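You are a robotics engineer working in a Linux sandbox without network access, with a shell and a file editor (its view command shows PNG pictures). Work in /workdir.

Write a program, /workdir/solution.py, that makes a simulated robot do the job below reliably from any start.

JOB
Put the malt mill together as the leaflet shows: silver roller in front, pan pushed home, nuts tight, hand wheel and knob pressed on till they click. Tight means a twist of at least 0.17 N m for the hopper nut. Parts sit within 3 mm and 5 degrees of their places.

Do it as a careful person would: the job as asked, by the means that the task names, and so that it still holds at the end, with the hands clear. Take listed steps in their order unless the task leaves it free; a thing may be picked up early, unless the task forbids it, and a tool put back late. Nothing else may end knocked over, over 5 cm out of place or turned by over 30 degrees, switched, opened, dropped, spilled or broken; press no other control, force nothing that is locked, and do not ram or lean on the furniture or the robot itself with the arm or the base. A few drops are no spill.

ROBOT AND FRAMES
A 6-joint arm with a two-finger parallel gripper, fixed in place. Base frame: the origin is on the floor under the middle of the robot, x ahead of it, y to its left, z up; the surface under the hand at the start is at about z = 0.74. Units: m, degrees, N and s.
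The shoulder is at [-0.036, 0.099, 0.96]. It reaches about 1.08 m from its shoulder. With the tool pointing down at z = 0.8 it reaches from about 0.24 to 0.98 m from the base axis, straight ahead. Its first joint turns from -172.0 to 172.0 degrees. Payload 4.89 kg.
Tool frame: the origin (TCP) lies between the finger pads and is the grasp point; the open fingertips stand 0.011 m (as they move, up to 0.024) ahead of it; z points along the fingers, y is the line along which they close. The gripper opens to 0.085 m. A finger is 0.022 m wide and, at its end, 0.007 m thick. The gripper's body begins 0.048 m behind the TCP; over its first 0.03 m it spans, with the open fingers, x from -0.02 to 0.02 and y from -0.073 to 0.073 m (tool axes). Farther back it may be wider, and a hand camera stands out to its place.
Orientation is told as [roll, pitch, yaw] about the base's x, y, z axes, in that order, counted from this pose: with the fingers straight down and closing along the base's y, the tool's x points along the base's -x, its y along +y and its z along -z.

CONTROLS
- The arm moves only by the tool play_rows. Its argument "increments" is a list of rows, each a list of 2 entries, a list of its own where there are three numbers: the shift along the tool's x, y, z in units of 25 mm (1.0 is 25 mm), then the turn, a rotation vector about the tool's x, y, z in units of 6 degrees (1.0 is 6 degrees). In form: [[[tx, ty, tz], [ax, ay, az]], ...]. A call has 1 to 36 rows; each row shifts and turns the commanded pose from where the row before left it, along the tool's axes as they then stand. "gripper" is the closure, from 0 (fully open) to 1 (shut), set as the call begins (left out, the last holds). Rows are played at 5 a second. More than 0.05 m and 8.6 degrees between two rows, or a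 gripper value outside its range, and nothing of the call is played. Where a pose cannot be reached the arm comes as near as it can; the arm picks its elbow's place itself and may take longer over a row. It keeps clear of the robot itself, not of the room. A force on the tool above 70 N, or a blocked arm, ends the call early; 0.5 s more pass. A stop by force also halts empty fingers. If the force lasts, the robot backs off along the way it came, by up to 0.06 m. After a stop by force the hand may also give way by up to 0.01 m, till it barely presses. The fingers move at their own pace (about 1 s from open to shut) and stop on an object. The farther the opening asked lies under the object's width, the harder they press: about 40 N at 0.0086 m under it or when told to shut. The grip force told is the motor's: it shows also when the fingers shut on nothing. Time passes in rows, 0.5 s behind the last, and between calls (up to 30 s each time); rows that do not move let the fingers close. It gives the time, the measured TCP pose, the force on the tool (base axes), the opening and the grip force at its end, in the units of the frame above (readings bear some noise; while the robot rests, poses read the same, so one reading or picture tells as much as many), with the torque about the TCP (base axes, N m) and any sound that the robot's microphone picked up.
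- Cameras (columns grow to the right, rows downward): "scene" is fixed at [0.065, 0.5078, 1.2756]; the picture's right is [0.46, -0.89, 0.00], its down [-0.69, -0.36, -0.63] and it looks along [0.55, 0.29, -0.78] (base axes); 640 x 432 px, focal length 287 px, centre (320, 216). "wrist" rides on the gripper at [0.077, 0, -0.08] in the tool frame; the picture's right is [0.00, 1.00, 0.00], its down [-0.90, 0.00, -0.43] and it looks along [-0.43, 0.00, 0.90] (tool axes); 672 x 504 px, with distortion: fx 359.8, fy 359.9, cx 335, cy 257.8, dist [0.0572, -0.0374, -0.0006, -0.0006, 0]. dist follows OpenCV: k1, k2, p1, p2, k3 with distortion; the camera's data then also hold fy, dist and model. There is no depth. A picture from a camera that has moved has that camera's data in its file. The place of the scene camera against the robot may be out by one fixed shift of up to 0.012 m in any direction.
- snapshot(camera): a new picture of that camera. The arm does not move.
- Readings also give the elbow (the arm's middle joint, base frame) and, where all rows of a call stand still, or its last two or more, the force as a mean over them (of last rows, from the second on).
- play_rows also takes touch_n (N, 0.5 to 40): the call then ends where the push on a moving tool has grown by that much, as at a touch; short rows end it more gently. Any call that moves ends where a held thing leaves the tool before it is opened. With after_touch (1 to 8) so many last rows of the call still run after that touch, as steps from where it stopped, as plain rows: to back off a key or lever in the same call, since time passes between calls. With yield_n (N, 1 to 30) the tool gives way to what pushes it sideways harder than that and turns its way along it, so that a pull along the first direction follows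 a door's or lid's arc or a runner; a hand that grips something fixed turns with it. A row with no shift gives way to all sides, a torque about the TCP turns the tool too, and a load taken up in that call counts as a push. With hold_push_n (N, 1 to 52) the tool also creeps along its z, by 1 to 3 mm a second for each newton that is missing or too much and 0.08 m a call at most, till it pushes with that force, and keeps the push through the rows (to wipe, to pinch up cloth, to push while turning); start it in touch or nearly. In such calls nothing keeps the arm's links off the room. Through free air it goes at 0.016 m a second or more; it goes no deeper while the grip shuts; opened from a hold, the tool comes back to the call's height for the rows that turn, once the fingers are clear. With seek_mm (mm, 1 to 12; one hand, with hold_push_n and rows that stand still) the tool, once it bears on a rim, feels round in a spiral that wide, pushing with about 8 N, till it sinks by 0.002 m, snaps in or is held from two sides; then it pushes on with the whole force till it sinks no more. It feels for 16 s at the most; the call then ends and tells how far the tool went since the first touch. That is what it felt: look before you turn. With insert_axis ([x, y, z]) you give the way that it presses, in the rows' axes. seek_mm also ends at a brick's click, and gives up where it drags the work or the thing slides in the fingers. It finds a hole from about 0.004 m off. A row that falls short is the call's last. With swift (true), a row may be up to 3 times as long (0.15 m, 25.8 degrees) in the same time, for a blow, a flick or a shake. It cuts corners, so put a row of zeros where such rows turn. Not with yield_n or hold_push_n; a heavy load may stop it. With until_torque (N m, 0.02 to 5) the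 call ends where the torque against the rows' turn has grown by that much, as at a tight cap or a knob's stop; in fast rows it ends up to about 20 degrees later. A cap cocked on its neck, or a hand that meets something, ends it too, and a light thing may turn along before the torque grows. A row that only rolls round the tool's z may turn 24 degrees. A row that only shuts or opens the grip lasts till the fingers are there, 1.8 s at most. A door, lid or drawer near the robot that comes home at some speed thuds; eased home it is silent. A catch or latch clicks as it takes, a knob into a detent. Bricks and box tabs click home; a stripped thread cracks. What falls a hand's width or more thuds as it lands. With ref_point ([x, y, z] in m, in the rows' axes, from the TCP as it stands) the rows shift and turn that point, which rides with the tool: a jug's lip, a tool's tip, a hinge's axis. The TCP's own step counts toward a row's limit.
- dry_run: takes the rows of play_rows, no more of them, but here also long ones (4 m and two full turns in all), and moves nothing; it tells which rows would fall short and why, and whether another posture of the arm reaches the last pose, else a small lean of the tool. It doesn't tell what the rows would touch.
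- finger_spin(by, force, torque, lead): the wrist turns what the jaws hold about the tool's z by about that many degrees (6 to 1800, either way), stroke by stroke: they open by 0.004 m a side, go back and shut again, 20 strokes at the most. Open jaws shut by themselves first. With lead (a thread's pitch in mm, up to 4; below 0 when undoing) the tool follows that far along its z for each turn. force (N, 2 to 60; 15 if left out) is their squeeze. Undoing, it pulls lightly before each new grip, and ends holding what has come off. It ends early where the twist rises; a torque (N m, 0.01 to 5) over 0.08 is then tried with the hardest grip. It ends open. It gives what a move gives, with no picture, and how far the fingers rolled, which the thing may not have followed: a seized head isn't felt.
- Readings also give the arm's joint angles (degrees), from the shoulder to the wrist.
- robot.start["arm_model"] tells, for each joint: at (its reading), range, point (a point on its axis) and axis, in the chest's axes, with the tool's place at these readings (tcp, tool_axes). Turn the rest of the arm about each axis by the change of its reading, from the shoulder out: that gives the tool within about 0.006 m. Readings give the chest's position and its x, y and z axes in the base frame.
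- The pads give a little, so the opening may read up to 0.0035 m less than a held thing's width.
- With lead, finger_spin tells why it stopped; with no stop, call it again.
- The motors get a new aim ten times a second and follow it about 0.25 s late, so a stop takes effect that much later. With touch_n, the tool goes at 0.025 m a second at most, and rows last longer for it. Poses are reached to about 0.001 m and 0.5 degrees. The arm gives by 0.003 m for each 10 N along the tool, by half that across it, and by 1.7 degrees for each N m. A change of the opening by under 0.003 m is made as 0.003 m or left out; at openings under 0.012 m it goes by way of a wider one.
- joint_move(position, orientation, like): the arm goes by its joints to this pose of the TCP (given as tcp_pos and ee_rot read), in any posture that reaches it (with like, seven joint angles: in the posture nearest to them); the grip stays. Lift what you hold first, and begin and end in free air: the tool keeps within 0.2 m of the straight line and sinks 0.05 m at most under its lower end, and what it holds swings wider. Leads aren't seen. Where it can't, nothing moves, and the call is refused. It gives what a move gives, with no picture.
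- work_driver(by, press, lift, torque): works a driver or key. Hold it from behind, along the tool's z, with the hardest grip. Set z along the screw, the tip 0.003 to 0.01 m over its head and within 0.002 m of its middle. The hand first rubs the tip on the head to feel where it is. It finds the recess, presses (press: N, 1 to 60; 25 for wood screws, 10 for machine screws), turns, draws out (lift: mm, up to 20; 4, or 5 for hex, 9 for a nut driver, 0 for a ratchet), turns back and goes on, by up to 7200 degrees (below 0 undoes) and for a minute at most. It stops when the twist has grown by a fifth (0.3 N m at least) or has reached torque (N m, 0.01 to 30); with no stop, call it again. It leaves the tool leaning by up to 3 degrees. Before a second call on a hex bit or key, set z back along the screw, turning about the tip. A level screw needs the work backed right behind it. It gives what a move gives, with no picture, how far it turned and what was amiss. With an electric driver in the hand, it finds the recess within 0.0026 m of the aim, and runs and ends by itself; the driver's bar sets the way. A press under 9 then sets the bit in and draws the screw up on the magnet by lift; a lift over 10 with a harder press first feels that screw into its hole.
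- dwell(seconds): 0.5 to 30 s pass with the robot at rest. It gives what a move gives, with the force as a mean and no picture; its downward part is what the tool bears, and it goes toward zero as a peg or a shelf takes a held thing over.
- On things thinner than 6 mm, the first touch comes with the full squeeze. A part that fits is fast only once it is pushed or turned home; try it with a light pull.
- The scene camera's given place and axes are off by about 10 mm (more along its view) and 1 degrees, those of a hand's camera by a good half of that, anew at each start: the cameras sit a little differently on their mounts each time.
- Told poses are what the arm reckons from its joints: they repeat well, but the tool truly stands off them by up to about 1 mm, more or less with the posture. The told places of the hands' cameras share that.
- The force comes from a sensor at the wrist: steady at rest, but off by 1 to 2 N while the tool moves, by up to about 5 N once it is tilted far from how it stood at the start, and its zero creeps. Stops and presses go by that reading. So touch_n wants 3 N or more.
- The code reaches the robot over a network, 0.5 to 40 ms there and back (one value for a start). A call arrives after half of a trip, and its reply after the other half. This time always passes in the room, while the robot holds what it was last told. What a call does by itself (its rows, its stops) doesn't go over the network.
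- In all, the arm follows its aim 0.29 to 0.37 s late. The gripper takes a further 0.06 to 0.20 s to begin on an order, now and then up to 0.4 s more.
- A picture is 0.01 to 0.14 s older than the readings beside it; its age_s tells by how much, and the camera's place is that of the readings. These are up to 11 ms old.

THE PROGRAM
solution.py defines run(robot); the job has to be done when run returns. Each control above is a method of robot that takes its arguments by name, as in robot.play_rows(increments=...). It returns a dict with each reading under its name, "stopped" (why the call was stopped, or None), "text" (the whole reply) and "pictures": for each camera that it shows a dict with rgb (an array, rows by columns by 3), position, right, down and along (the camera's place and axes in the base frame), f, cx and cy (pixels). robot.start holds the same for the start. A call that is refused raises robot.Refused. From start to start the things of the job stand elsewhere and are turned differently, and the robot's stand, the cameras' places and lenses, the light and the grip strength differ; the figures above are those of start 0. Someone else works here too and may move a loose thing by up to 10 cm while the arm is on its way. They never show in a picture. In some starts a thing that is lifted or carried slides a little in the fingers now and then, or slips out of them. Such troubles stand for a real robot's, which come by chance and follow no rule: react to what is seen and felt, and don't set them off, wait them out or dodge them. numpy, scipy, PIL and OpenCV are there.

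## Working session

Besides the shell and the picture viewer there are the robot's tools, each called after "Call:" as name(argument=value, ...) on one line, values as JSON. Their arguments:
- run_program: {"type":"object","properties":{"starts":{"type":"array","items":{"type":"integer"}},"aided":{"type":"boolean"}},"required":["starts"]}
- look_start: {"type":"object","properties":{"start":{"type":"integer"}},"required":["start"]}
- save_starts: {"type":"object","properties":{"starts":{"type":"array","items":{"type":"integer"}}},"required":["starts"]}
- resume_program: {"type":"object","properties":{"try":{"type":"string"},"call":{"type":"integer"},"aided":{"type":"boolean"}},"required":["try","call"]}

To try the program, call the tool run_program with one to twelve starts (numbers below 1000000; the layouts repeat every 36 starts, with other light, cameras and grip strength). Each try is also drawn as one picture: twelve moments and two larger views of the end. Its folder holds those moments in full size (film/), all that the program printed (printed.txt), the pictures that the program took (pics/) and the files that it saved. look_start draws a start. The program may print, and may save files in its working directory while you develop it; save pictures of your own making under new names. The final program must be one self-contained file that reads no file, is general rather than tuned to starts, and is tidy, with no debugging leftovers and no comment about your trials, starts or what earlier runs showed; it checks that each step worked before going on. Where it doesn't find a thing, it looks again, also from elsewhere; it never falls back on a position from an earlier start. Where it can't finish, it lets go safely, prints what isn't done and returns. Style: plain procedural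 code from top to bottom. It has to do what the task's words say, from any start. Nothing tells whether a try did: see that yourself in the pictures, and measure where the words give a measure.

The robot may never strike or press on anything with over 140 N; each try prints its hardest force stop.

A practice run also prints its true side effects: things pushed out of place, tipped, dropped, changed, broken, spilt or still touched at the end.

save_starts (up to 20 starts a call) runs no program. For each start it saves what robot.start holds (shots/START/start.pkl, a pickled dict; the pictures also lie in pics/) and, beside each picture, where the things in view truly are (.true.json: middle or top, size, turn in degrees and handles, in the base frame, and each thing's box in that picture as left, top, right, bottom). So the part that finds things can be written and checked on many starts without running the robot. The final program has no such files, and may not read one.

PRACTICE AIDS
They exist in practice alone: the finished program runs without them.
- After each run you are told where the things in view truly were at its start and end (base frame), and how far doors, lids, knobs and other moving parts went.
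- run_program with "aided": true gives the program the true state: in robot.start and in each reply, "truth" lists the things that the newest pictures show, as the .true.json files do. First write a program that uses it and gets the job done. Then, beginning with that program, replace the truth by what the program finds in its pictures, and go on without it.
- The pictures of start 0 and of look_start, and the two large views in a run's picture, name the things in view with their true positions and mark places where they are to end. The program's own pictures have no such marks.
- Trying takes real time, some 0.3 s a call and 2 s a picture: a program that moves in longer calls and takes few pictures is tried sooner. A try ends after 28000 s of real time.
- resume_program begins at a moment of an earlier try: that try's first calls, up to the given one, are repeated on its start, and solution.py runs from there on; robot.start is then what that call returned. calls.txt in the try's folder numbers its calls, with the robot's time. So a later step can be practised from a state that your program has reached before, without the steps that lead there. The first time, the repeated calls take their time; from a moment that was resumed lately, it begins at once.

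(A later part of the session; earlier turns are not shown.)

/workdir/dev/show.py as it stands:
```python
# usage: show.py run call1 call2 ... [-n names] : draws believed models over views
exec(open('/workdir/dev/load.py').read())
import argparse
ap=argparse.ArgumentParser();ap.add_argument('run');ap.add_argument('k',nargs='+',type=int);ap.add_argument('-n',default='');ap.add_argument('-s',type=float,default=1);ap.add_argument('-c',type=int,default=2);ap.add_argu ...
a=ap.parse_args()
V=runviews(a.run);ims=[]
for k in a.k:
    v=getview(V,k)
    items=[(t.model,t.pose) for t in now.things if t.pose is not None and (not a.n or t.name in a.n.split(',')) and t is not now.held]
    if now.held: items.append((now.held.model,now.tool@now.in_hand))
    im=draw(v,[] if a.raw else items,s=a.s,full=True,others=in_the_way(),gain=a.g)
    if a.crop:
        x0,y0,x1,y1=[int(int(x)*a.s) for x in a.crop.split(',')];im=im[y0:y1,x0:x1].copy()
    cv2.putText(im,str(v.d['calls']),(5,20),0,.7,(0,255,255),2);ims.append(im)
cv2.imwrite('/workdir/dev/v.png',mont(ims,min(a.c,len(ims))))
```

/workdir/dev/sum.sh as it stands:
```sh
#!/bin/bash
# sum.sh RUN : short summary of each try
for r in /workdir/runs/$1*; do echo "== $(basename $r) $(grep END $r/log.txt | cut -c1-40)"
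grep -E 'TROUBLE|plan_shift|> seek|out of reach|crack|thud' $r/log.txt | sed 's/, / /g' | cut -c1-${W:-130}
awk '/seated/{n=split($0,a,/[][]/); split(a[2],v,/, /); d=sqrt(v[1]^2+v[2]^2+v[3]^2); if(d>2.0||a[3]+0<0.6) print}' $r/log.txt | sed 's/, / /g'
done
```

```bash
cd /workdir; W=100 dev/sum.sh 030 | grep -v 'stopped in row'
```

```text
== 030_start10 1253.2 END cpu 71 #633 mount [-5.9, -0.6
 267.1 TROUBLE keeper [31.0 -156.0 47.0] the keeper is not between the fingers
 910.6 TROUBLE knob [-408.0 46.0 129.0]  in row 4: the held thing left the tool; the commanded pose 
 913.9 #485 8 {'touch_n': 12.0} F [-1.3 -0.7 -1.7] w 18.0  {'out of reach approached as far as the a
 944.4 TROUBLE knob [-325.0 119.0 29.0] the fingers missed the knob
 966.9 > plan_shift knob #511 cpu 34
 991.2 TROUBLE knob [-305.0 103.0 115.0]  in row 6: the held thing left the tool; the commanded pose
1027.5 TROUBLE knob [-427.0 178.0 29.0] the knob is not between the fingers
1106.9 > seek #576 cpu 58
1144.1 TROUBLE knob [-130.0 18.0 86.0] the knob does not click
1227.8 TROUBLE knob [-343.0 153.0 122.0]  in row 14: the held thing left the tool; the commanded pos
1248.6 > plan_shift knob #631 cpu 71
1248.6 TROUBLE knob [-246.0 112.0 265.0] the hand cannot get at the knob
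== 030_start11 1027.2 END cpu 37 #526 mount [1.4, 0.8, 
 296.3 TROUBLE hopper [-194.0 126.0 68.0] the hopper is not between the fingers
 947.1 > plan_shift hand wheel #482 cpu 33
== 030_start13 1009.1 END cpu 35 #524 mount [-3.0, 0.9,
  69.5 TROUBLE pan [-153.0 -176.0 108.0] the pan is not where it was
 291.9 > plan_shift hopper #147 cpu 26
 917.5 > seek #481 cpu 33
== 030_start14  899.0 END cpu 33 #500 mount [-2.1, -2.5
 828.9 seated lid [-0.4 -0.7 0.8 -0.2 0.0 0.7] 0.59
== 030_start15 1069.7 END cpu 39 #584 mount [3.6, -4.0,
 207.7 TROUBLE keeper [-51.0 -181.0 198.0]  in row 4: the held thing left the tool; the commanded po
 224.6 > plan_shift keeper #115 cpu 26
 240.4 TROUBLE keeper [-38.0 -231.0 48.0] the keeper slipped out of the fingers
 256.3 > plan_shift keeper #136 cpu 28
 338.7 TROUBLE keeper [141.0 -281.0 76.0]  in row 1: the held thing left the tool; the commanded pos
 398.4 TROUBLE hopper [-196.0 37.0 230.0]  in row 5: the held thing left the tool; the commanded pos
== 030_start16  116.8 END cpu 39 #50 mount [0.3, 1.8, -
  49.9 TROUBLE frame [13.0 12.0 187.0] there is no room to turn the frame
  71.7 TROUBLE frame [26.0 -83.0 226.0] there is no room to turn the frame
  79.7 TROUBLE frame [26.0 -82.0 226.0] there is no room to turn the frame
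  87.5 TROUBLE frame [25.0 -81.0 226.0] there is no room to turn the frame
  95.1 TROUBLE frame [25.0 -82.0 226.0] there is no room to turn the frame
 102.8 TROUBLE frame [25.0 -82.0 226.0] there is no room to turn the frame
 110.5 TROUBLE frame [25.0 -83.0 226.0] there is no room to turn the frame
== 030_start18 1052.5 END cpu 48 #557 mount [0.4, 5.5, 
 170.4 TROUBLE black roller [188.0 129.0 107.0] the black roller is not where it was
 863.2 > plan_shift lid #458 cpu 41
 937.0 > seek #501 cpu 46
 964.9 > seek #512 cpu 46
== 030_start20  975.5 END cpu 35 #522 mount [-1.2, -1.1
 283.2 > plan_shift hopper #145 cpu 27
== 030_start21 1025.6 END cpu 40 #576 mount [7.7, 1.0, 
 286.4 > plan_shift hopper #148 cpu 29
 832.4 > plan_shift guard #477 cpu 34
 939.5 > seek #535 cpu 38
== 030_start22  992.2 END cpu 40 #549 mount [-1.7, -3.5
 250.8 > plan_shift hopper #125 cpu 26
 772.3 > plan_shift guard #430 cpu 31
 917.6 > plan_shift hand wheel #509 cpu 36
== 030_start23  949.0 END cpu 34 #510 mount [0.4, 3.0, 
 898.9 seated knob [0.4 0.1 2.0 -0.0 -0.1 0.0] 0.82
== 030_start24  740.4 END cpu 50 #407 mount [-3.2, 2.3,
  49.0 > plan_shift pan #30 cpu 21
 562.7 TROUBLE nut [7.0 -148.0 57.0] the nut slipped out of the fingers
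 590.8 TROUBLE nut [7.0 -150.0 191.0]  in row 5: the held thing left the tool; the commanded pose is
 605.7 > plan_shift nut #331 cpu 32
 611.8 TROUBLE nut [-9.0 -194.0 99.0] the nut is not where it was
 627.6 > plan_shift nut #343 cpu 36
 638.9 TROUBLE nut [-5.0 -186.0 29.0] the nut is not between the fingers
 655.3 > plan_shift nut #359 cpu 40
 666.4 TROUBLE nut [-5.0 -187.0 29.0] the nut is not between the fingers
 682.6 > plan_shift nut #375 cpu 44
 694.0 TROUBLE nut [-5.0 -186.0 30.0] the nut is not between the fingers
 710.4 > plan_shift nut #391 cpu 48
 724.5 TROUBLE nut [-5.0 -186.0 55.0] the nut is not in the fingers as it was taken
```

```bash
cd /workdir
sed -n '/mount_part guard/,/mount_part knob/p' runs/030_start14/log.txt | sed 's/, / /g' | cut -c1-150 | tail -22; K=$(sed -n '/mount_part lid/,/mount_part knob/p' runs/030_start14/log.txt | grep ' look' | sed 's/.*#//; s/ look//' | tail -3); python3 dev/show.py 030_start14 $K -n lid,hopper -c 3 --crop 130,60,560,400 -s 1.3 -g 1.6
```

```text
 796.0 seated guard [-0.2 -0.7 -0.4 -0.1 0.1 0.3] 0.80
 796.0 > mount_part lid #443 cpu 30
 796.0 plan lid 0.06
 796.0 > take lid #443 cpu 30
 801.5 #445 look
 801.5    fit lid [-0.6 0.3 -0.1 0.0 -0.0 -0.3] 0.88
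 807.8 #449 10 {'touch_n': 8.0} F [-0.5 0.2 0.7] w 36.0  
 807.8 #450 look
 807.8    fit lid [0.1 -0.5 -0.3 0.0 -0.0 -0.0] 0.90
 810.7 #453 look
 810.7    in hand [-0.1 -1.0 -0.3 0.0 0.0 0.0] 0.92 [0.0 -1.1 -0.4 0.0 -0.3 0.7] 0.97
 810.7 > line_up #453 cpu 31
 817.5 #455 look
 817.5    fit hopper [0.2 -0.2 0.1 0.0 -0.0 0.2] 0.74
 817.5    in hand [-0.0 3.7 -0.7 -0.0 -0.0 0.0] 0.63 [-0.2 3.8 0.7 -2.7 0.1 -0.2] 0.63
 825.8 #460 17 {'touch_n': 12.0} F [-1.2 -0.6 11.2] w 18.0  
 825.8 way [-0.5 -0.3 -2.4]
 825.8 > release #460 cpu 31
 828.9 #463 look
 828.9    fit hopper [-0.1 0.0 0.1 -0.0 -0.0 -0.1] 0.78
 828.9 seated lid [-0.4 -0.7 0.8 -0.2 0.0 0.7] 0.59
 828.9 > mount_part knob #463 cpu 31
```

View /workdir/dev/v.png

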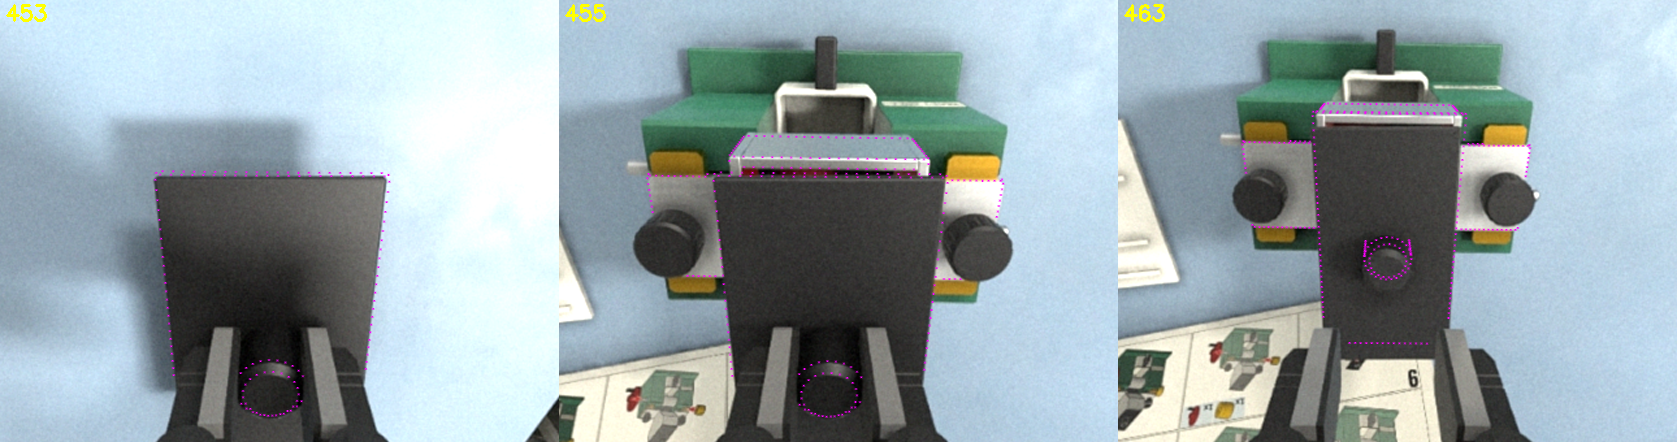

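```bash
cd /workdir && for s in 13 18 21; do echo == $s; sed -n '/mount_part knob/,/mount_part hand/p' runs/030_start$s/log.txt | grep -v ' look$' | sed -n '/in hand/,$p' | sed 's/, / /g; s/stopped in row/STOP/; s/: force on the tool chan.\?//' | cut -c1-230; done
```

```text
== 13
 946.8    in hand [0.2 -0.1 1.8 -0.0 -0.0 0.0] 0.93 [0.5 -0.1 2.0 -0.2 -1.6 -0.0] 0.93
 946.8 > line_up #496 cpu 34
 956.9    fit frame [0.7 0.8 -0.4 -0.0 -0.0 -0.4] 0.81
 956.9    in hand [-0.5 -0.1 0.2 -0.0 -0.0 -0.0] 0.93 [-0.4 -0.1 0.3 0.0 -0.7 -0.0] 0.93
 965.2 #502 26 {'touch_n': 10.0} F [3.6 4.6 2.9] w 27.5 STOP 26{'heard': 'snap'}
 967.0 #503 5 {'touch_n': 10.0} F [3.5 4.2 2.4] w 27.5 STOP 5 
 967.0 way [0.9 0.4 -1.1]
 967.0 > release #503 cpu 34
 969.7    fit frame [0.1 0.2 0.0 0.0 0.0 0.4] 0.78
 969.7 seated knob [1.0 0.6 1.2 -0.2 -0.2 0.0] 0.82
 969.7 > mount_part hand wheel #506 cpu 34
== 18
 994.0    in hand [-0.6 0.4 0.7 0.0 0.0 0.0] 0.61 [-2.0 -0.5 -0.8 0.0 3.3 -0.2] 0.51
 994.0 > line_up #527 cpu 47
 999.8    fit frame [-0.2 0.9 0.1 0.0 0.0 0.2] 0.79
 999.8    in hand [-0.4 -0.2 2.3 -0.0 0.0 -0.0] 0.80 [-0.8 -0.1 2.1 0.0 2.2 -0.0] 0.79
1009.0 #533 25 {'touch_n': 10.0} F [-1.0 0.0 -0.9] w 27.9 STOP 25{'heard': 'snap'}
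1010.4 #534 4 {'touch_n': 10.0} F [-7.4 6.9 -2.0] w 27.9  
1010.4 way [1.3 -0.3 -0.8]
1010.4 > release #534 cpu 47
1013.6    fit frame [0.3 0.1 0.1 0.0 0.0 -0.0] 0.79
1013.6 seated knob [1.1 0.1 1.6 -0.1 -0.3 0.0] 0.80
1013.6 > mount_part hand wheel #537 cpu 47
== 21
 967.1    in hand [0.4 -0.0 1.2 -0.0 -0.0 0.0] 0.90 [0.2 -0.1 1.2 -0.1 1.2 0.0] 0.89
 967.1 > line_up #550 cpu 39
 975.1    fit frame [-0.7 -0.3 -0.7 -0.0 -0.0 -0.6] 0.90
 975.1    in hand [-0.7 0.3 2.5 0.0 -0.0 -0.0] 0.88 [-1.0 0.2 2.1 0.1 1.5 0.0] 0.85
 982.4 #554 26 {'touch_n': 10.0} F [0.1 1.2 0.5] w 27.5 STOP 26{'heard': 'snap'}
 984.0 #555 5 {'touch_n': 10.0} F [-7.9 5.3 2.2] w 27.5  
 984.0 way [1.0 -0.4 -0.9]
 984.0 > release #555 cpu 39
 987.0    fit frame [0.5 -0.1 -0.0 -0.0 -0.0 0.0] 0.86
 987.0 seated knob [0.9 0.3 1.1 -0.0 -0.1 0.0] 0.84
 987.0 > mount_part hand wheel #558 cpu 39
```

```bash
cd /workdir && for s in 13 18 21; do echo == $s; grep -v ' look$' runs/030_start$s/log.txt | grep -B8 -A4 '> seek' | sed 's/, / /g; s/stopped in row/STOP/; s/: force on the tool chan.\?//' | cut -c1-330; done
```

```text
== 13
 899.9    fit lid [0.2 0.2 -0.0 0.0 -0.0 0.1] 0.59
 902.9    in hand [1.1 0.2 -0.5 -0.0 0.0 0.0] 0.88 [1.2 0.2 -0.6 -0.0 0.6 0.1] 0.88
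 902.9 > line_up #475 cpu 33
 908.9    fit hopper [0.1 0.1 0.1 -0.0 -0.0 0.0] 0.79
 908.9    in hand [0.7 -0.1 -0.2 0.0 -0.0 0.0] 0.83 [0.7 -0.1 -0.2 0.3 0.0 0.3] 0.88
 915.2 #480 17 {'touch_n': 12.0} F [0.7 1.8 1.1] w 18.0 STOP 17
 917.5 #481 7 {'touch_n': 12.0} F [1.1 1.0 0.9] w 18.0 STOP 7 
 917.5 way [0.8 -0.9 -3.8]
 917.5 > seek #481 cpu 33
 927.6 #482 2 {'seek_mm': 3.0 'hold_push_n': 10.0 'insert_axis': [0.0 -0.0 1.0]} F [1.7 2.3 1.0] w 17.7 STOP 2: it sank and bears again or is held from two sides; the commanded pose is now the measured one {'the tool went since the first touch': [-0.0008 -0.0032 -0.0046]}
 928.8 #483 3 {'touch_n': 12.0} F [1.5 1.2 4.2] w 17.7  
 928.8 way [-1.9 1.3 0.6]
 928.8 > release #483 cpu 33
== 18
 918.9 > line_up #490 cpu 45
 924.6    fit hopper [0.5 -0.6 0.1 -0.0 0.0 -0.8] 0.66
 924.6    in hand [1.7 -0.7 2.5 -0.0 -0.0 -0.0] 0.45 [1.7 -0.6 1.6 0.4 1.6 -0.7] 0.47
 929.1    fit hopper [-0.3 -0.3 0.1 -0.0 0.0 0.1] 0.65
 929.1    in hand [-0.4 0.3 -0.6 -0.0 -0.0 -0.0] 0.55 [-0.6 0.3 -1.0 0.4 0.1 -0.4] 0.61
 934.9 #500 18 {'touch_n': 12.0} F [0.9 -0.2 1.7] w 17.6 STOP 14
 937.0 #501 11 {'touch_n': 12.0} F [0.8 -0.5 1.5] w 17.6 STOP 8 
 937.0 way [0.4 1.0 -7.5]
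 937.0 > seek #501 cpu 46
 946.5 #502 2 {'seek_mm': 3.0 'hold_push_n': 10.0 'insert_axis': [0.0 0.0 1.0]} F [-0.8 0.4 0.9] w 17.6 STOP 2: it sank and bears again or is held from two sides; the commanded pose is now the measured one {'the tool went since the first touch': [-0.0007 -0.0011 -0.0029]}
 948.8 #503 8 {'touch_n': 12.0} F [0.4 0.3 1.5] w 17.6 STOP 8 
 951.0 #504 8 {'touch_n': 12.0} F [0.4 0.1 1.1] w 17.6 STOP 8 
 951.0 way [0.3 2.2 -4.6]
 952.7 #505 5 {'touch_n': 15.0} F [0.5 -0.5 0.1] w 17.6  
 952.7 > line_up #505 cpu 46
 955.2    fit hopper [0.1 0.5 0.1 0.0 0.0 0.3] 0.70
 955.2    in hand [0.2 0.3 0.3 0.0 -0.0 -0.0] 0.52 [-0.6 0.2 -0.9 1.5 0.3 -1.1] 0.57
 962.6 #511 18 {'touch_n': 12.0} F [0.9 -0.8 1.0] w 18.0 STOP 17
 964.9 #512 9 {'touch_n': 12.0} F [0.7 -0.5 1.2] w 18.0 STOP 9 
 964.9 way [0.4 -0.4 -5.0]
 964.9 > seek #512 cpu 46
 974.7 #513 2 {'seek_mm': 3.0 'hold_push_n': 10.0 'insert_axis': [0.0 0.0 1.0]} F [-1.8 -3.1 0.8] w 17.6 STOP 2: ank and bears again or {'the tool went since the first touch': [0.0 0.0026 -0.004]}
 976.2 #514 4 {'touch_n': 12.0} F [-2.1 -4.3 8.9] w 17.6  
 976.2 way [2.3 -1.5 -0.5]
 976.2 > release #514 cpu 46
== 21
 922.1    fit lid [0.2 0.1 -0.1 0.0 0.0 -0.4] 0.71
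 925.2    in hand [-0.4 0.6 -0.6 0.0 0.0 0.0] 0.97 [-0.3 0.6 -0.6 0.0 0.4 0.1] 0.98
 925.2 > line_up #529 cpu 38
 930.9    fit hopper [0.1 0.0 0.1 0.0 0.0 -0.1] 0.78
 930.9    in hand [-0.3 0.4 -0.2 0.0 0.0 0.0] 0.83 [-0.3 0.4 -0.3 0.1 0.5 0.1] 0.81
 937.3 #534 18 {'touch_n': 12.0} F [0.0 0.5 1.8] w 18.1 STOP 18
 939.5 #535 7 {'touch_n': 12.0} F [0.0 0.3 1.6] w 18.1 STOP 7 
 939.5 way [-0.0 -1.0 -3.1]
 939.5 > seek #535 cpu 38
 947.6 #536 2 {'seek_mm': 3.0 'hold_push_n': 10.0 'insert_axis': [-0.0 0.0 1.0]} F [0.2 0.3 2.7] w 18.1 STOP 2: it sank and bears again or is held from two sides; the commanded pose is now the measured one {'the tool went since the first touch': [0.0017 -0.0005 -0.0032]}
 948.8 #537 3 {'touch_n': 12.0} F [-0.1 0.1 8.3] w 18.1  
 948.8 way [-1.5 -0.8 0.0]
 948.8 > release #537 cpu 38
```

```bash
cd /workdir && sed -n '/mount_part lid/,/line_up/p' runs/030_start18/log.txt | sed 's/, / /g' | cut -c1-110 | grep -E 'fit|hand|look' | tail -12; python3 dev/show.py 030_start18 490 492 496 -n lid,hopper -c 3 --crop 130,60,560,400 -s 1.3 -g 1.6
```

```text
 882.5 #469 look
 882.5    in hand [6.7 3.1 -5.2 -0.0 0.0 0.0] 0.79 [6.7 3.1 -5.4 -0.0 1.4 -0.0] 0.84
 901.2 #477 look
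 904.0 #479 look
 906.6 #481 look
 906.6    fit lid [-0.0 -0.1 -0.0 -0.0 -0.0 0.0] 0.75
 910.2 #483 look
 910.2    fit lid [0.0 -0.2 -0.1 0.0 -0.0 -0.1] 0.86
 915.7 #487 look
 915.7    fit lid [-0.4 -0.2 -0.3 0.0 -0.0 -0.3] 0.67
 918.9 #490 look
 918.9    in hand [-1.3 0.2 -0.9 -0.0 -0.0 -0.0] 0.77 [-1.2 0.2 -0.8 -0.3 -0.9 -0.1] 0.86
```

View /workdir/dev/v.png

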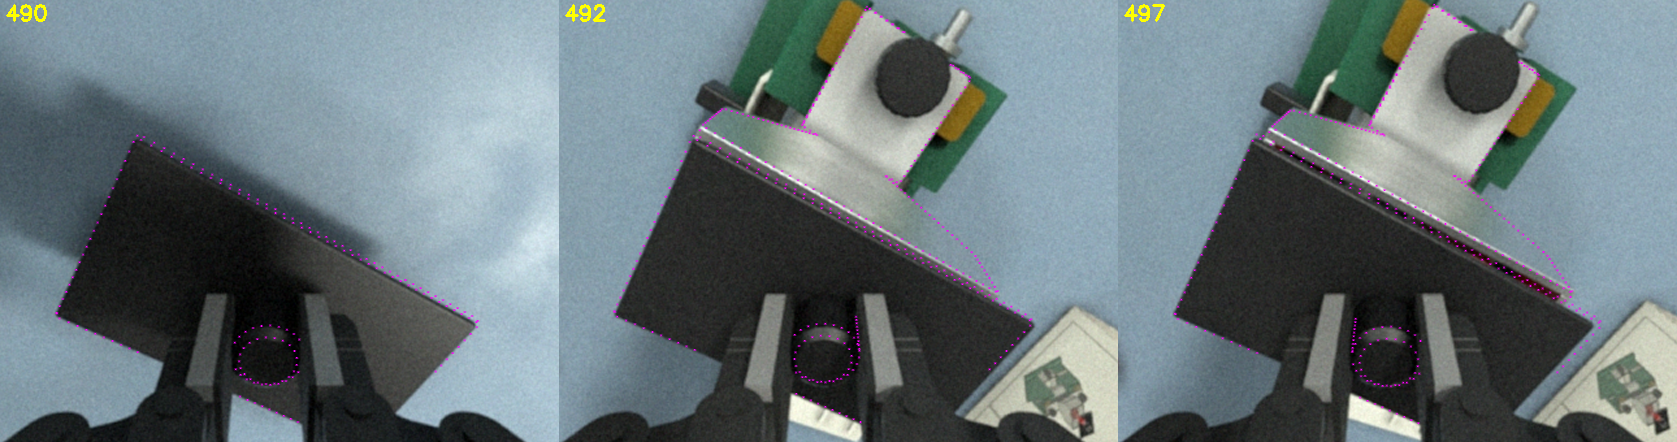

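```bash
cd /workdir && wc -l dev/src/* && cat dev/src/10_base* dev/src/20_parts*
```

```text
  225 dev/src/10_base.py
  123 dev/src/20_parts.py
  281 dev/src/25_arm.py
  133 dev/src/30_fit.py
   83 dev/src/35_view.py
  116 dev/src/40_things.py
  225 dev/src/50_find.py
  136 dev/src/55_survey.py
   63 dev/src/60_plan.py
   44 dev/src/65_frame.py
  151 dev/src/70_steps.py
  215 dev/src/80_mount.py
 1795 total
"""Assemble the malt mill as its leaflet shows.

Every part has a solid model. The wrist camera is calibrated on the mill's frame; parts are
found by colour and located by fitting their model's edges, on the table, in the hand and on
the mill. Grasps are chosen by reach and clearance, and every insertion is felt and looked at.
Lengths are metres and angles degrees, except that the part models are written in millimetres.
"""
from functools import lru_cache
from types import SimpleNamespace

import cv2
import numpy as np
from scipy import ndimage
from scipy.spatial import ConvexHull
from scipy.spatial.transform import Rotation

MM = 0.001
EX, EY, EZ = np.eye(3)
COLOURS = ['table', 'green', 'yellow', 'red', 'pale', 'black', 'edge', 'mixed']


# ---------------------------------------------------------------- poses (4 x 4 matrices)

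def shift(x=0.0, y=0.0, z=0.0):
    pose = np.eye(4)
    pose[:3, 3] = x, y, z
    return pose


def turn(axis, degrees):
    x, y, z = np.radians(degrees) * np.asarray(axis, float)
    pose = np.eye(4)
    pose[:3, :3] = cv2.Rodrigues(np.array([x, y, z]))[0]
    return pose


def twist(step):
    """The pose for a shift (first three numbers) and a rotation vector in radians."""
    return shift(*step[:3]) @ turn(np.degrees(step[3:]), 1.0)


def inverse(pose):
    back = np.eye(4)
    back[:3, :3] = pose[:3, :3].T
    back[:3, 3] = -pose[:3, :3].T @ pose[:3, 3]
    return back


def apply(pose, points):
    return np.asarray(points) @ pose[:3, :3].T + pose[:3, 3]


def rotation_vector(pose):
    return Rotation.from_matrix(pose[:3, :3]).as_rotvec(degrees=True)


def gap(a, b):
    """Distance and angle between two poses."""
    return np.linalg.norm(a[:3, 3] - b[:3, 3]), np.linalg.norm(rotation_vector(inverse(a) @ b))


def heading(vector):
    return np.degrees(np.arctan2(vector[1], vector[0]))


def wrap(degrees):
    return (degrees + 180.0) % 360.0 - 180.0


def unit(vectors):
    return vectors / (np.linalg.norm(vectors, axis=-1, keepdims=True) + 1e-12)


def angle_between(a, b):
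    return np.degrees(np.arccos(np.clip(unit(a) @ unit(b), -1, 1)))


# ---------------------------------------------------------------- solid models

def solid(corners, colour):
    """A convex solid with its face planes and its sharp edges."""
    corners = np.array(corners, float) * MM
    hull = ConvexHull(corners)
    edges = []
    for face, neighbours in enumerate(hull.neighbors):
        for k, other in enumerate(neighbours):
            if other > face and hull.equations[face, :3] @ hull.equations[other, :3] < 0.97:
                edges.append(corners[np.delete(hull.simplices[face], k)])
    planes = np.unique(hull.equations.round(7), axis=0)
    return SimpleNamespace(corners=corners[hull.vertices], planes=planes, edges=edges,
                           low=corners.min(0), high=corners.max(0), colour=colour, profile=None)


def box(xs, ys, zs, colour):
    return solid([(x, y, z) for x in xs for y in ys for z in zs], colour)


def bounding_box(solids):
    corners = np.vstack([body.corners for body in solids]) / MM
    return box(*zip(corners.min(0), corners.max(0)), None)


def slab(half_x, half_y, zs, cut, colour):
    """A centred plate whose four corners are cut off."""
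    outline = [(half_x - cut, half_y), (half_x, half_y - cut)]
    return solid([(i * x, j * y, z) for x, y in outline for i in (-1, 1) for j in (-1, 1)
                  for z in zs], colour)


def lathe(profile, colour, place=None):
    """A convex solid of revolution about z; profile lists (radius, height)."""
    place = np.eye(4) if place is None else place
    angles = np.linspace(0, 2 * np.pi, 24, endpoint=False)
    corners = [(r * np.cos(a), r * np.sin(a), z) for r, z in profile for a in angles]
    body = solid(apply(place, np.array(corners) * MM) / MM, colour)
    body.edges, body.profile, body.place = [], np.array(profile, float) * MM, place
    return body


def ring(radius, place):
    """Points and tangents along a circle about the z axis of a pose."""
    angles = np.linspace(0, 2 * np.pi, int(np.clip(radius / MM * 3, 14, 90)), endpoint=False)
    outward = np.c_[np.cos(angles), np.sin(angles), 0 * angles]
    return apply(place, radius * outward), np.cross(EZ, outward) @ place[:3, :3].T


def along_line(a, b, spacing=2.5 * MM):
    """Points and tangents along an edge, short of its ends."""
    count = int(np.linalg.norm(b - a) / spacing)
    share = (np.arange(count)[:, None] + 0.5) / max(count, 1)
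    return a + share * (b - a), np.tile(unit(b - a), (count, 1))


def depth_outside(body, points):
    return (points @ body.planes[:, :3].T + body.planes[:, 3]).max(axis=1)


def distance_outside(body, points):
    """A close lower bound of the distance from a solid; negative inside it."""
    depth = depth_outside(body, points)
    from_box = np.linalg.norm(points - np.clip(points, body.low, body.high), axis=1)
    return np.where(depth > 0, np.maximum(depth, from_box), depth)


def outer_edges(solids):
    """Points and tangents along the edges that stand out of a union of solids."""
    lines = [along_line(a, b) for body in solids for a, b in body.edges]
    lines += [ring(r, body.place @ shift(z=z)) for body in solids if body.profile is not None
              for r, z in body.profile]
    points, tangents = np.hsplit(np.vstack([np.hstack(line) for line in lines]), 2)
    across = unit(np.cross(tangents, (0.31, 0.52, 0.8)))
    buried = np.zeros(len(points))
    for a in np.linspace(0, 2 * np.pi, 24, endpoint=False):
        probes = points + 0.6 * MM * (np.cos(a) * across + np.sin(a) * np.cross(tangents, across))
        buried += np.min([depth_outside(body, probes) for body in solids], axis=0) < 1e-7
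    keep = np.flatnonzero(buried < 10.5)
    keep = keep[np.unique((points[keep] / (1.2 * MM)).round(), axis=0, return_index=True)[1]]
    return np.c_[points[keep], tangents[keep]]


def model(solids, holes=()):
    """A part: convex solids, points on its edges and coloured points on its faces."""
    faces, colours, weights = [], [], []
    for body in solids:
        points = surface_points(body)
        for other in solids:
            if other is not body:
                points = points[depth_outside(other, points) > 0.2 * MM]
        faces.append(points)
        colours += [COLOURS.index(body.colour)] * len(points)
        weights += [max(len(points), 1) ** -0.5] * len(points)
    edges = np.vstack([outer_edges(solids)] + [
        np.hstack(ring(radius * MM, shift(*np.array(centre) * MM))) for centre, radius in holes])
    corners = np.vstack([body.corners for body in solids])
    return SimpleNamespace(solids=solids, edge=edges[:, :3], tangent=edges[:, 3:], bound=bounding_box(solids),
                           face=np.vstack(faces), colour=np.array(colours), weight=np.array(weights),
                           corners=corners[ConvexHull(corners).vertices],
                           middle=(corners.min(0) + corners.max(0)) / 2,
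                           size=corners.max(0) - corners.min(0))


def surface_points(body, density=1 / (4 * MM) ** 2):
    hull = ConvexHull(body.corners)
    triangles = body.corners[hull.simplices]
    sides = triangles[:, 1:] - triangles[:, :1]
    area = np.linalg.norm(np.cross(sides[:, 0], sides[:, 1]), axis=1) / 2
    count = int(np.clip(area.sum() * density, 20, 400))
    index = np.arange(count) + 0.5
    chosen = np.searchsorted(np.cumsum(area) / area.sum(), index / count)
    weights = np.c_[index * 0.7548777 % 1, index * 0.5698403 % 1]
    weights = np.where(weights.sum(1, keepdims=True) > 1, 1 - weights, weights)
    return triangles[chosen, 0] + np.einsum('nk,nkd->nd', weights, sides[chosen])


def hidden(solids, points, eye, margin=-0.25 * MM):
    """Which points have one of the solids, grown by the margin, between them and the eye."""
    blocked = np.zeros(len(points), bool)
    for body in solids:
        at_point = points @ body.planes[:, :3].T + body.planes[:, 3] - margin
        at_eye = body.planes[:, :3] @ eye + body.planes[:, 3] - margin
        rate = at_eye - at_point
        rate[np.abs(rate) < 1e-12] = 1e-12
        crossing = -at_point / rate
        enter = np.where(rate < 0, crossing, 0).max(axis=1)
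        leave = np.where(rate > 0, crossing, 1).min(axis=1)
        blocked |= np.maximum(enter, 0) < np.minimum(leave, 1)
    return blocked


def outline_of_round_solids(part, eye):
    """Points and tangents along the lines where the line of sight grazes a round solid."""
    lines = [np.zeros((0, 6))]
    for body in part.solids:
        if body.profile is None:
            continue
        local = apply(inverse(body.place), eye)
        for (r0, z0), (r1, z1) in zip(body.profile[:-1], body.profile[1:]):
            if abs(r1 - r0) > 1e-6 or np.hypot(*local[:2]) < 1.2 * r0:
                continue
            for side in (-1, 1):
                a = np.arctan2(local[1], local[0]) + side * np.arccos(r0 / np.hypot(*local[:2]))
                ends = [(r0 * np.cos(a), r0 * np.sin(a), z) for z in (z0, z1)]
                lines.append(np.hstack(along_line(*apply(body.place, ends), 1.5 * MM)))
    return np.vstack(lines)


# ---------------------------------------------------------------- the parts
# Each stands on z = 0. The frame's open front faces -y, and its shafts run along x.

SIDES = (-1, 1)
STUD_X, SLOT_Y, SHAFT_Z, CHEEK_TOP = 64.0, 16.5, 85.0, 113.0


def frame_model():
    solids = [box((-83, 83), (-70, 70), (3, 11), 'green'), box((-29, 29), (48, 54), (11, 59.7), 'green')]
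    for side in SIDES:
        xs = side * 29, side * 79
        solids.append(box(xs, (-45, 45), (11, 80), 'green'))
        for a, b in (-45, -22), (-11, 11), (22, 45):
            section = (a, 80), (b, 80), (a, 111), (b, 111), (a + 2, CHEEK_TOP), (b - 2, CHEEK_TOP)
            solids.append(solid([(x, y, z) for x in xs for y, z in section], 'green'))
        solids.append(lathe([(3, CHEEK_TOP), (3, 136)], 'pale', shift(side * STUD_X * MM)))
    return model(solids)


def pan_model():
    solids = [slab(27.3, 50, (0, 2.5), 1.2, 'pale'), box((-5.4, 5.4), (-75.5, -50), (12, 39.5), 'black')]
    for side in SIDES:
        solids.append(box((side * 24.9, side * 27.3), (-48.8, 48.8), (0, 41.7), 'pale'))
        solids.append(box((-26.1, 26.1), (side * 47.6, side * 50), (0, 41.7), 'pale'))
    return model(solids)


def roller_model(colour):
    """Its axis is x, with the collar at +x."""
    axis = shift(z=16 * MM) @ turn(EY, 90)
    return model([lathe([(16, -27), (16, 27)], colour, axis), lathe([(5, -76.3), (5, 81)], 'pale', axis),
                  lathe([(8, 81), (8, 85)], 'pale', axis), lathe([(4, 85), (4, 97.7)], 'pale', axis)])


def keeper_model():
    legs = [box((-11, 11), (side * 11.8, side * 21.2), (0.5, 21.5), 'yellow') for side in SIDES]
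    return model([slab(11, 34, (21.5, 29.5), 2, 'yellow')] + legs, [((0, 0, 29.5), 3.6)])


def hopper_model():
    solids = []
    for side in SIDES:
        wall = (50, 74), (50, 46.5), (13, 0)
        slope = (50, 46.5), (47.2, 47.5), (13, 0), (10.2, 1)
        solids += [
            box((side * 27, side * 76), (-24, 24), (0, 4), 'pale'),
            solid([(side * x, k * y, z) for x in (24.2, 27) for k in SIDES for y, z in wall], 'pale'),
            box((-27, 27), (side * 47.2, side * 50), (46.5, 74), 'pale'),
            solid([(k * 27, side * y, z) for k in SIDES for y, z in slope], 'pale')]
    return model(solids, [((side * STUD_X, 0, 4), 3.6) for side in SIDES])


def guard_model():
    solids = [box((-7.2, 7.2), (-5.6, 5.6), (3.5, 22.7), 'red')]
    solids += [box((-22.5, 22.5), (side * 38, side * 46), (0, 3.5), 'red') for side in SIDES]
    solids += [box((x - 1.8, x + 1.8), (-38, 38), (0, 3.5), 'red') for x in np.linspace(-20.7, 20.7, 5)]
    return model(solids)


def lid_model():
    return model([box((-28, 28), (-51, 51), (6, 9), 'black'), box((-23, 23), (-46, 46), (0, 6), 'black'),
                  lathe([(9, 9), (9, 25), (7, 27)], 'black')])


def nut_model():
    return model([lathe([(8.5, 0), (8.5, 8)], 'black'),
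                  lathe([(12.5, 8), (12.5, 22.7), (11.2, 24)], 'black')])


def knob_model():
    return model([lathe([(14, 0), (14, 24.7), (12.7, 26)], 'yellow')])


def wheel_model():
    """Its handle is at +x."""
    return model([lathe([(40, 0), (40, 9)], 'red'), lathe([(11, 9), (11, 26.8), (9.8, 28)], 'red'),
                  lathe([(6, 9), (6, 38.5), (4.5, 40)], 'black', shift(32 * MM))])


def rest_model():
    return model([box((-35, 35), (-70, 70), (0, 7), 'pale')])


def leaflet_model():
    """A card that leans back from its lower edge."""
    card = [(x, y + d, z) for x in (-210, 210) for y, z in ((0, 0), (150, 259)) for d in (0, 2)]
    return model([solid(card, 'mixed')])


def hand_solids(opening):
    """Fingers, linkage and body of the gripper in the tool frame, at an opening in mm."""
    inner, tip = opening / 2, fingertip(opening)
    solids = [box((-20, 20), (-38, 38), (-78, -62), 'black'), lathe([(40, -145), (40, -78)], 'black')]
    pad = (inner, tip), (inner + 7, tip), (inner + 13, tip - 28), (inner, tip - 38), (inner + 13, tip - 38)
    joint = (inner + 2, tip - 38), (inner + 13, tip - 30), (inner + 31, tip - 48), (inner + 2, tip - 51), \
        (inner + 31, tip - 57)
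    inner_link = (inner + 1, tip - 41), (inner + 14, tip - 41), (7, -78), (20, -78)
    outer_link = (inner + 31, tip - 50), (inner + 19, tip - 50), (70, -70), (68, -92), (30, -92)
    for side in SIDES:
        for section, half in (pad, 11), (joint, 13.5), (inner_link, 19.5), (outer_link, 12):
            solids.append(solid([(k * half, side * y, z) for k in SIDES for y, z in section], 'black'))
    return solids


def fingertip(opening):
    """How far the fingertips stand ahead of the TCP, in mm, at an opening in mm."""
    return np.sqrt(57.5 ** 2 - (opening / 2 - 5.7) ** 2) - 33.2


@lru_cache(maxsize=None)
def hand_model(opening):
    """The gripper's solids, and spheres (x, y, z, radius) round it, its camera and the wrist."""
    solids = hand_solids(opening)
    skin = [body.corners for body in solids[2:]]
    skin += [along_line(a, b, 6 * MM)[0] for body in solids[2:] for a, b in body.edges]
    skin = np.vstack(skin + [solids[0].corners, ring(0.058, shift(z=-0.082))[0]])
    skin = skin[np.unique((skin / (3 * MM)).round(), axis=0, return_index=True)[1]]
    spheres = [(0, 0, z, 56) for z in (-120, -150, -180)] + [(0, 0, -215, 58), (0, 0, -250, 62)]
    spheres += [(82, y, -91, 34) for y in (-8, 8)] + [(50, 0, -115, 22)]
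    return SimpleNamespace(solids=solids, bound=bounding_box(solids),
                           spheres=np.vstack([np.c_[skin, np.zeros(len(skin))], np.array(spheres) * MM]))
```

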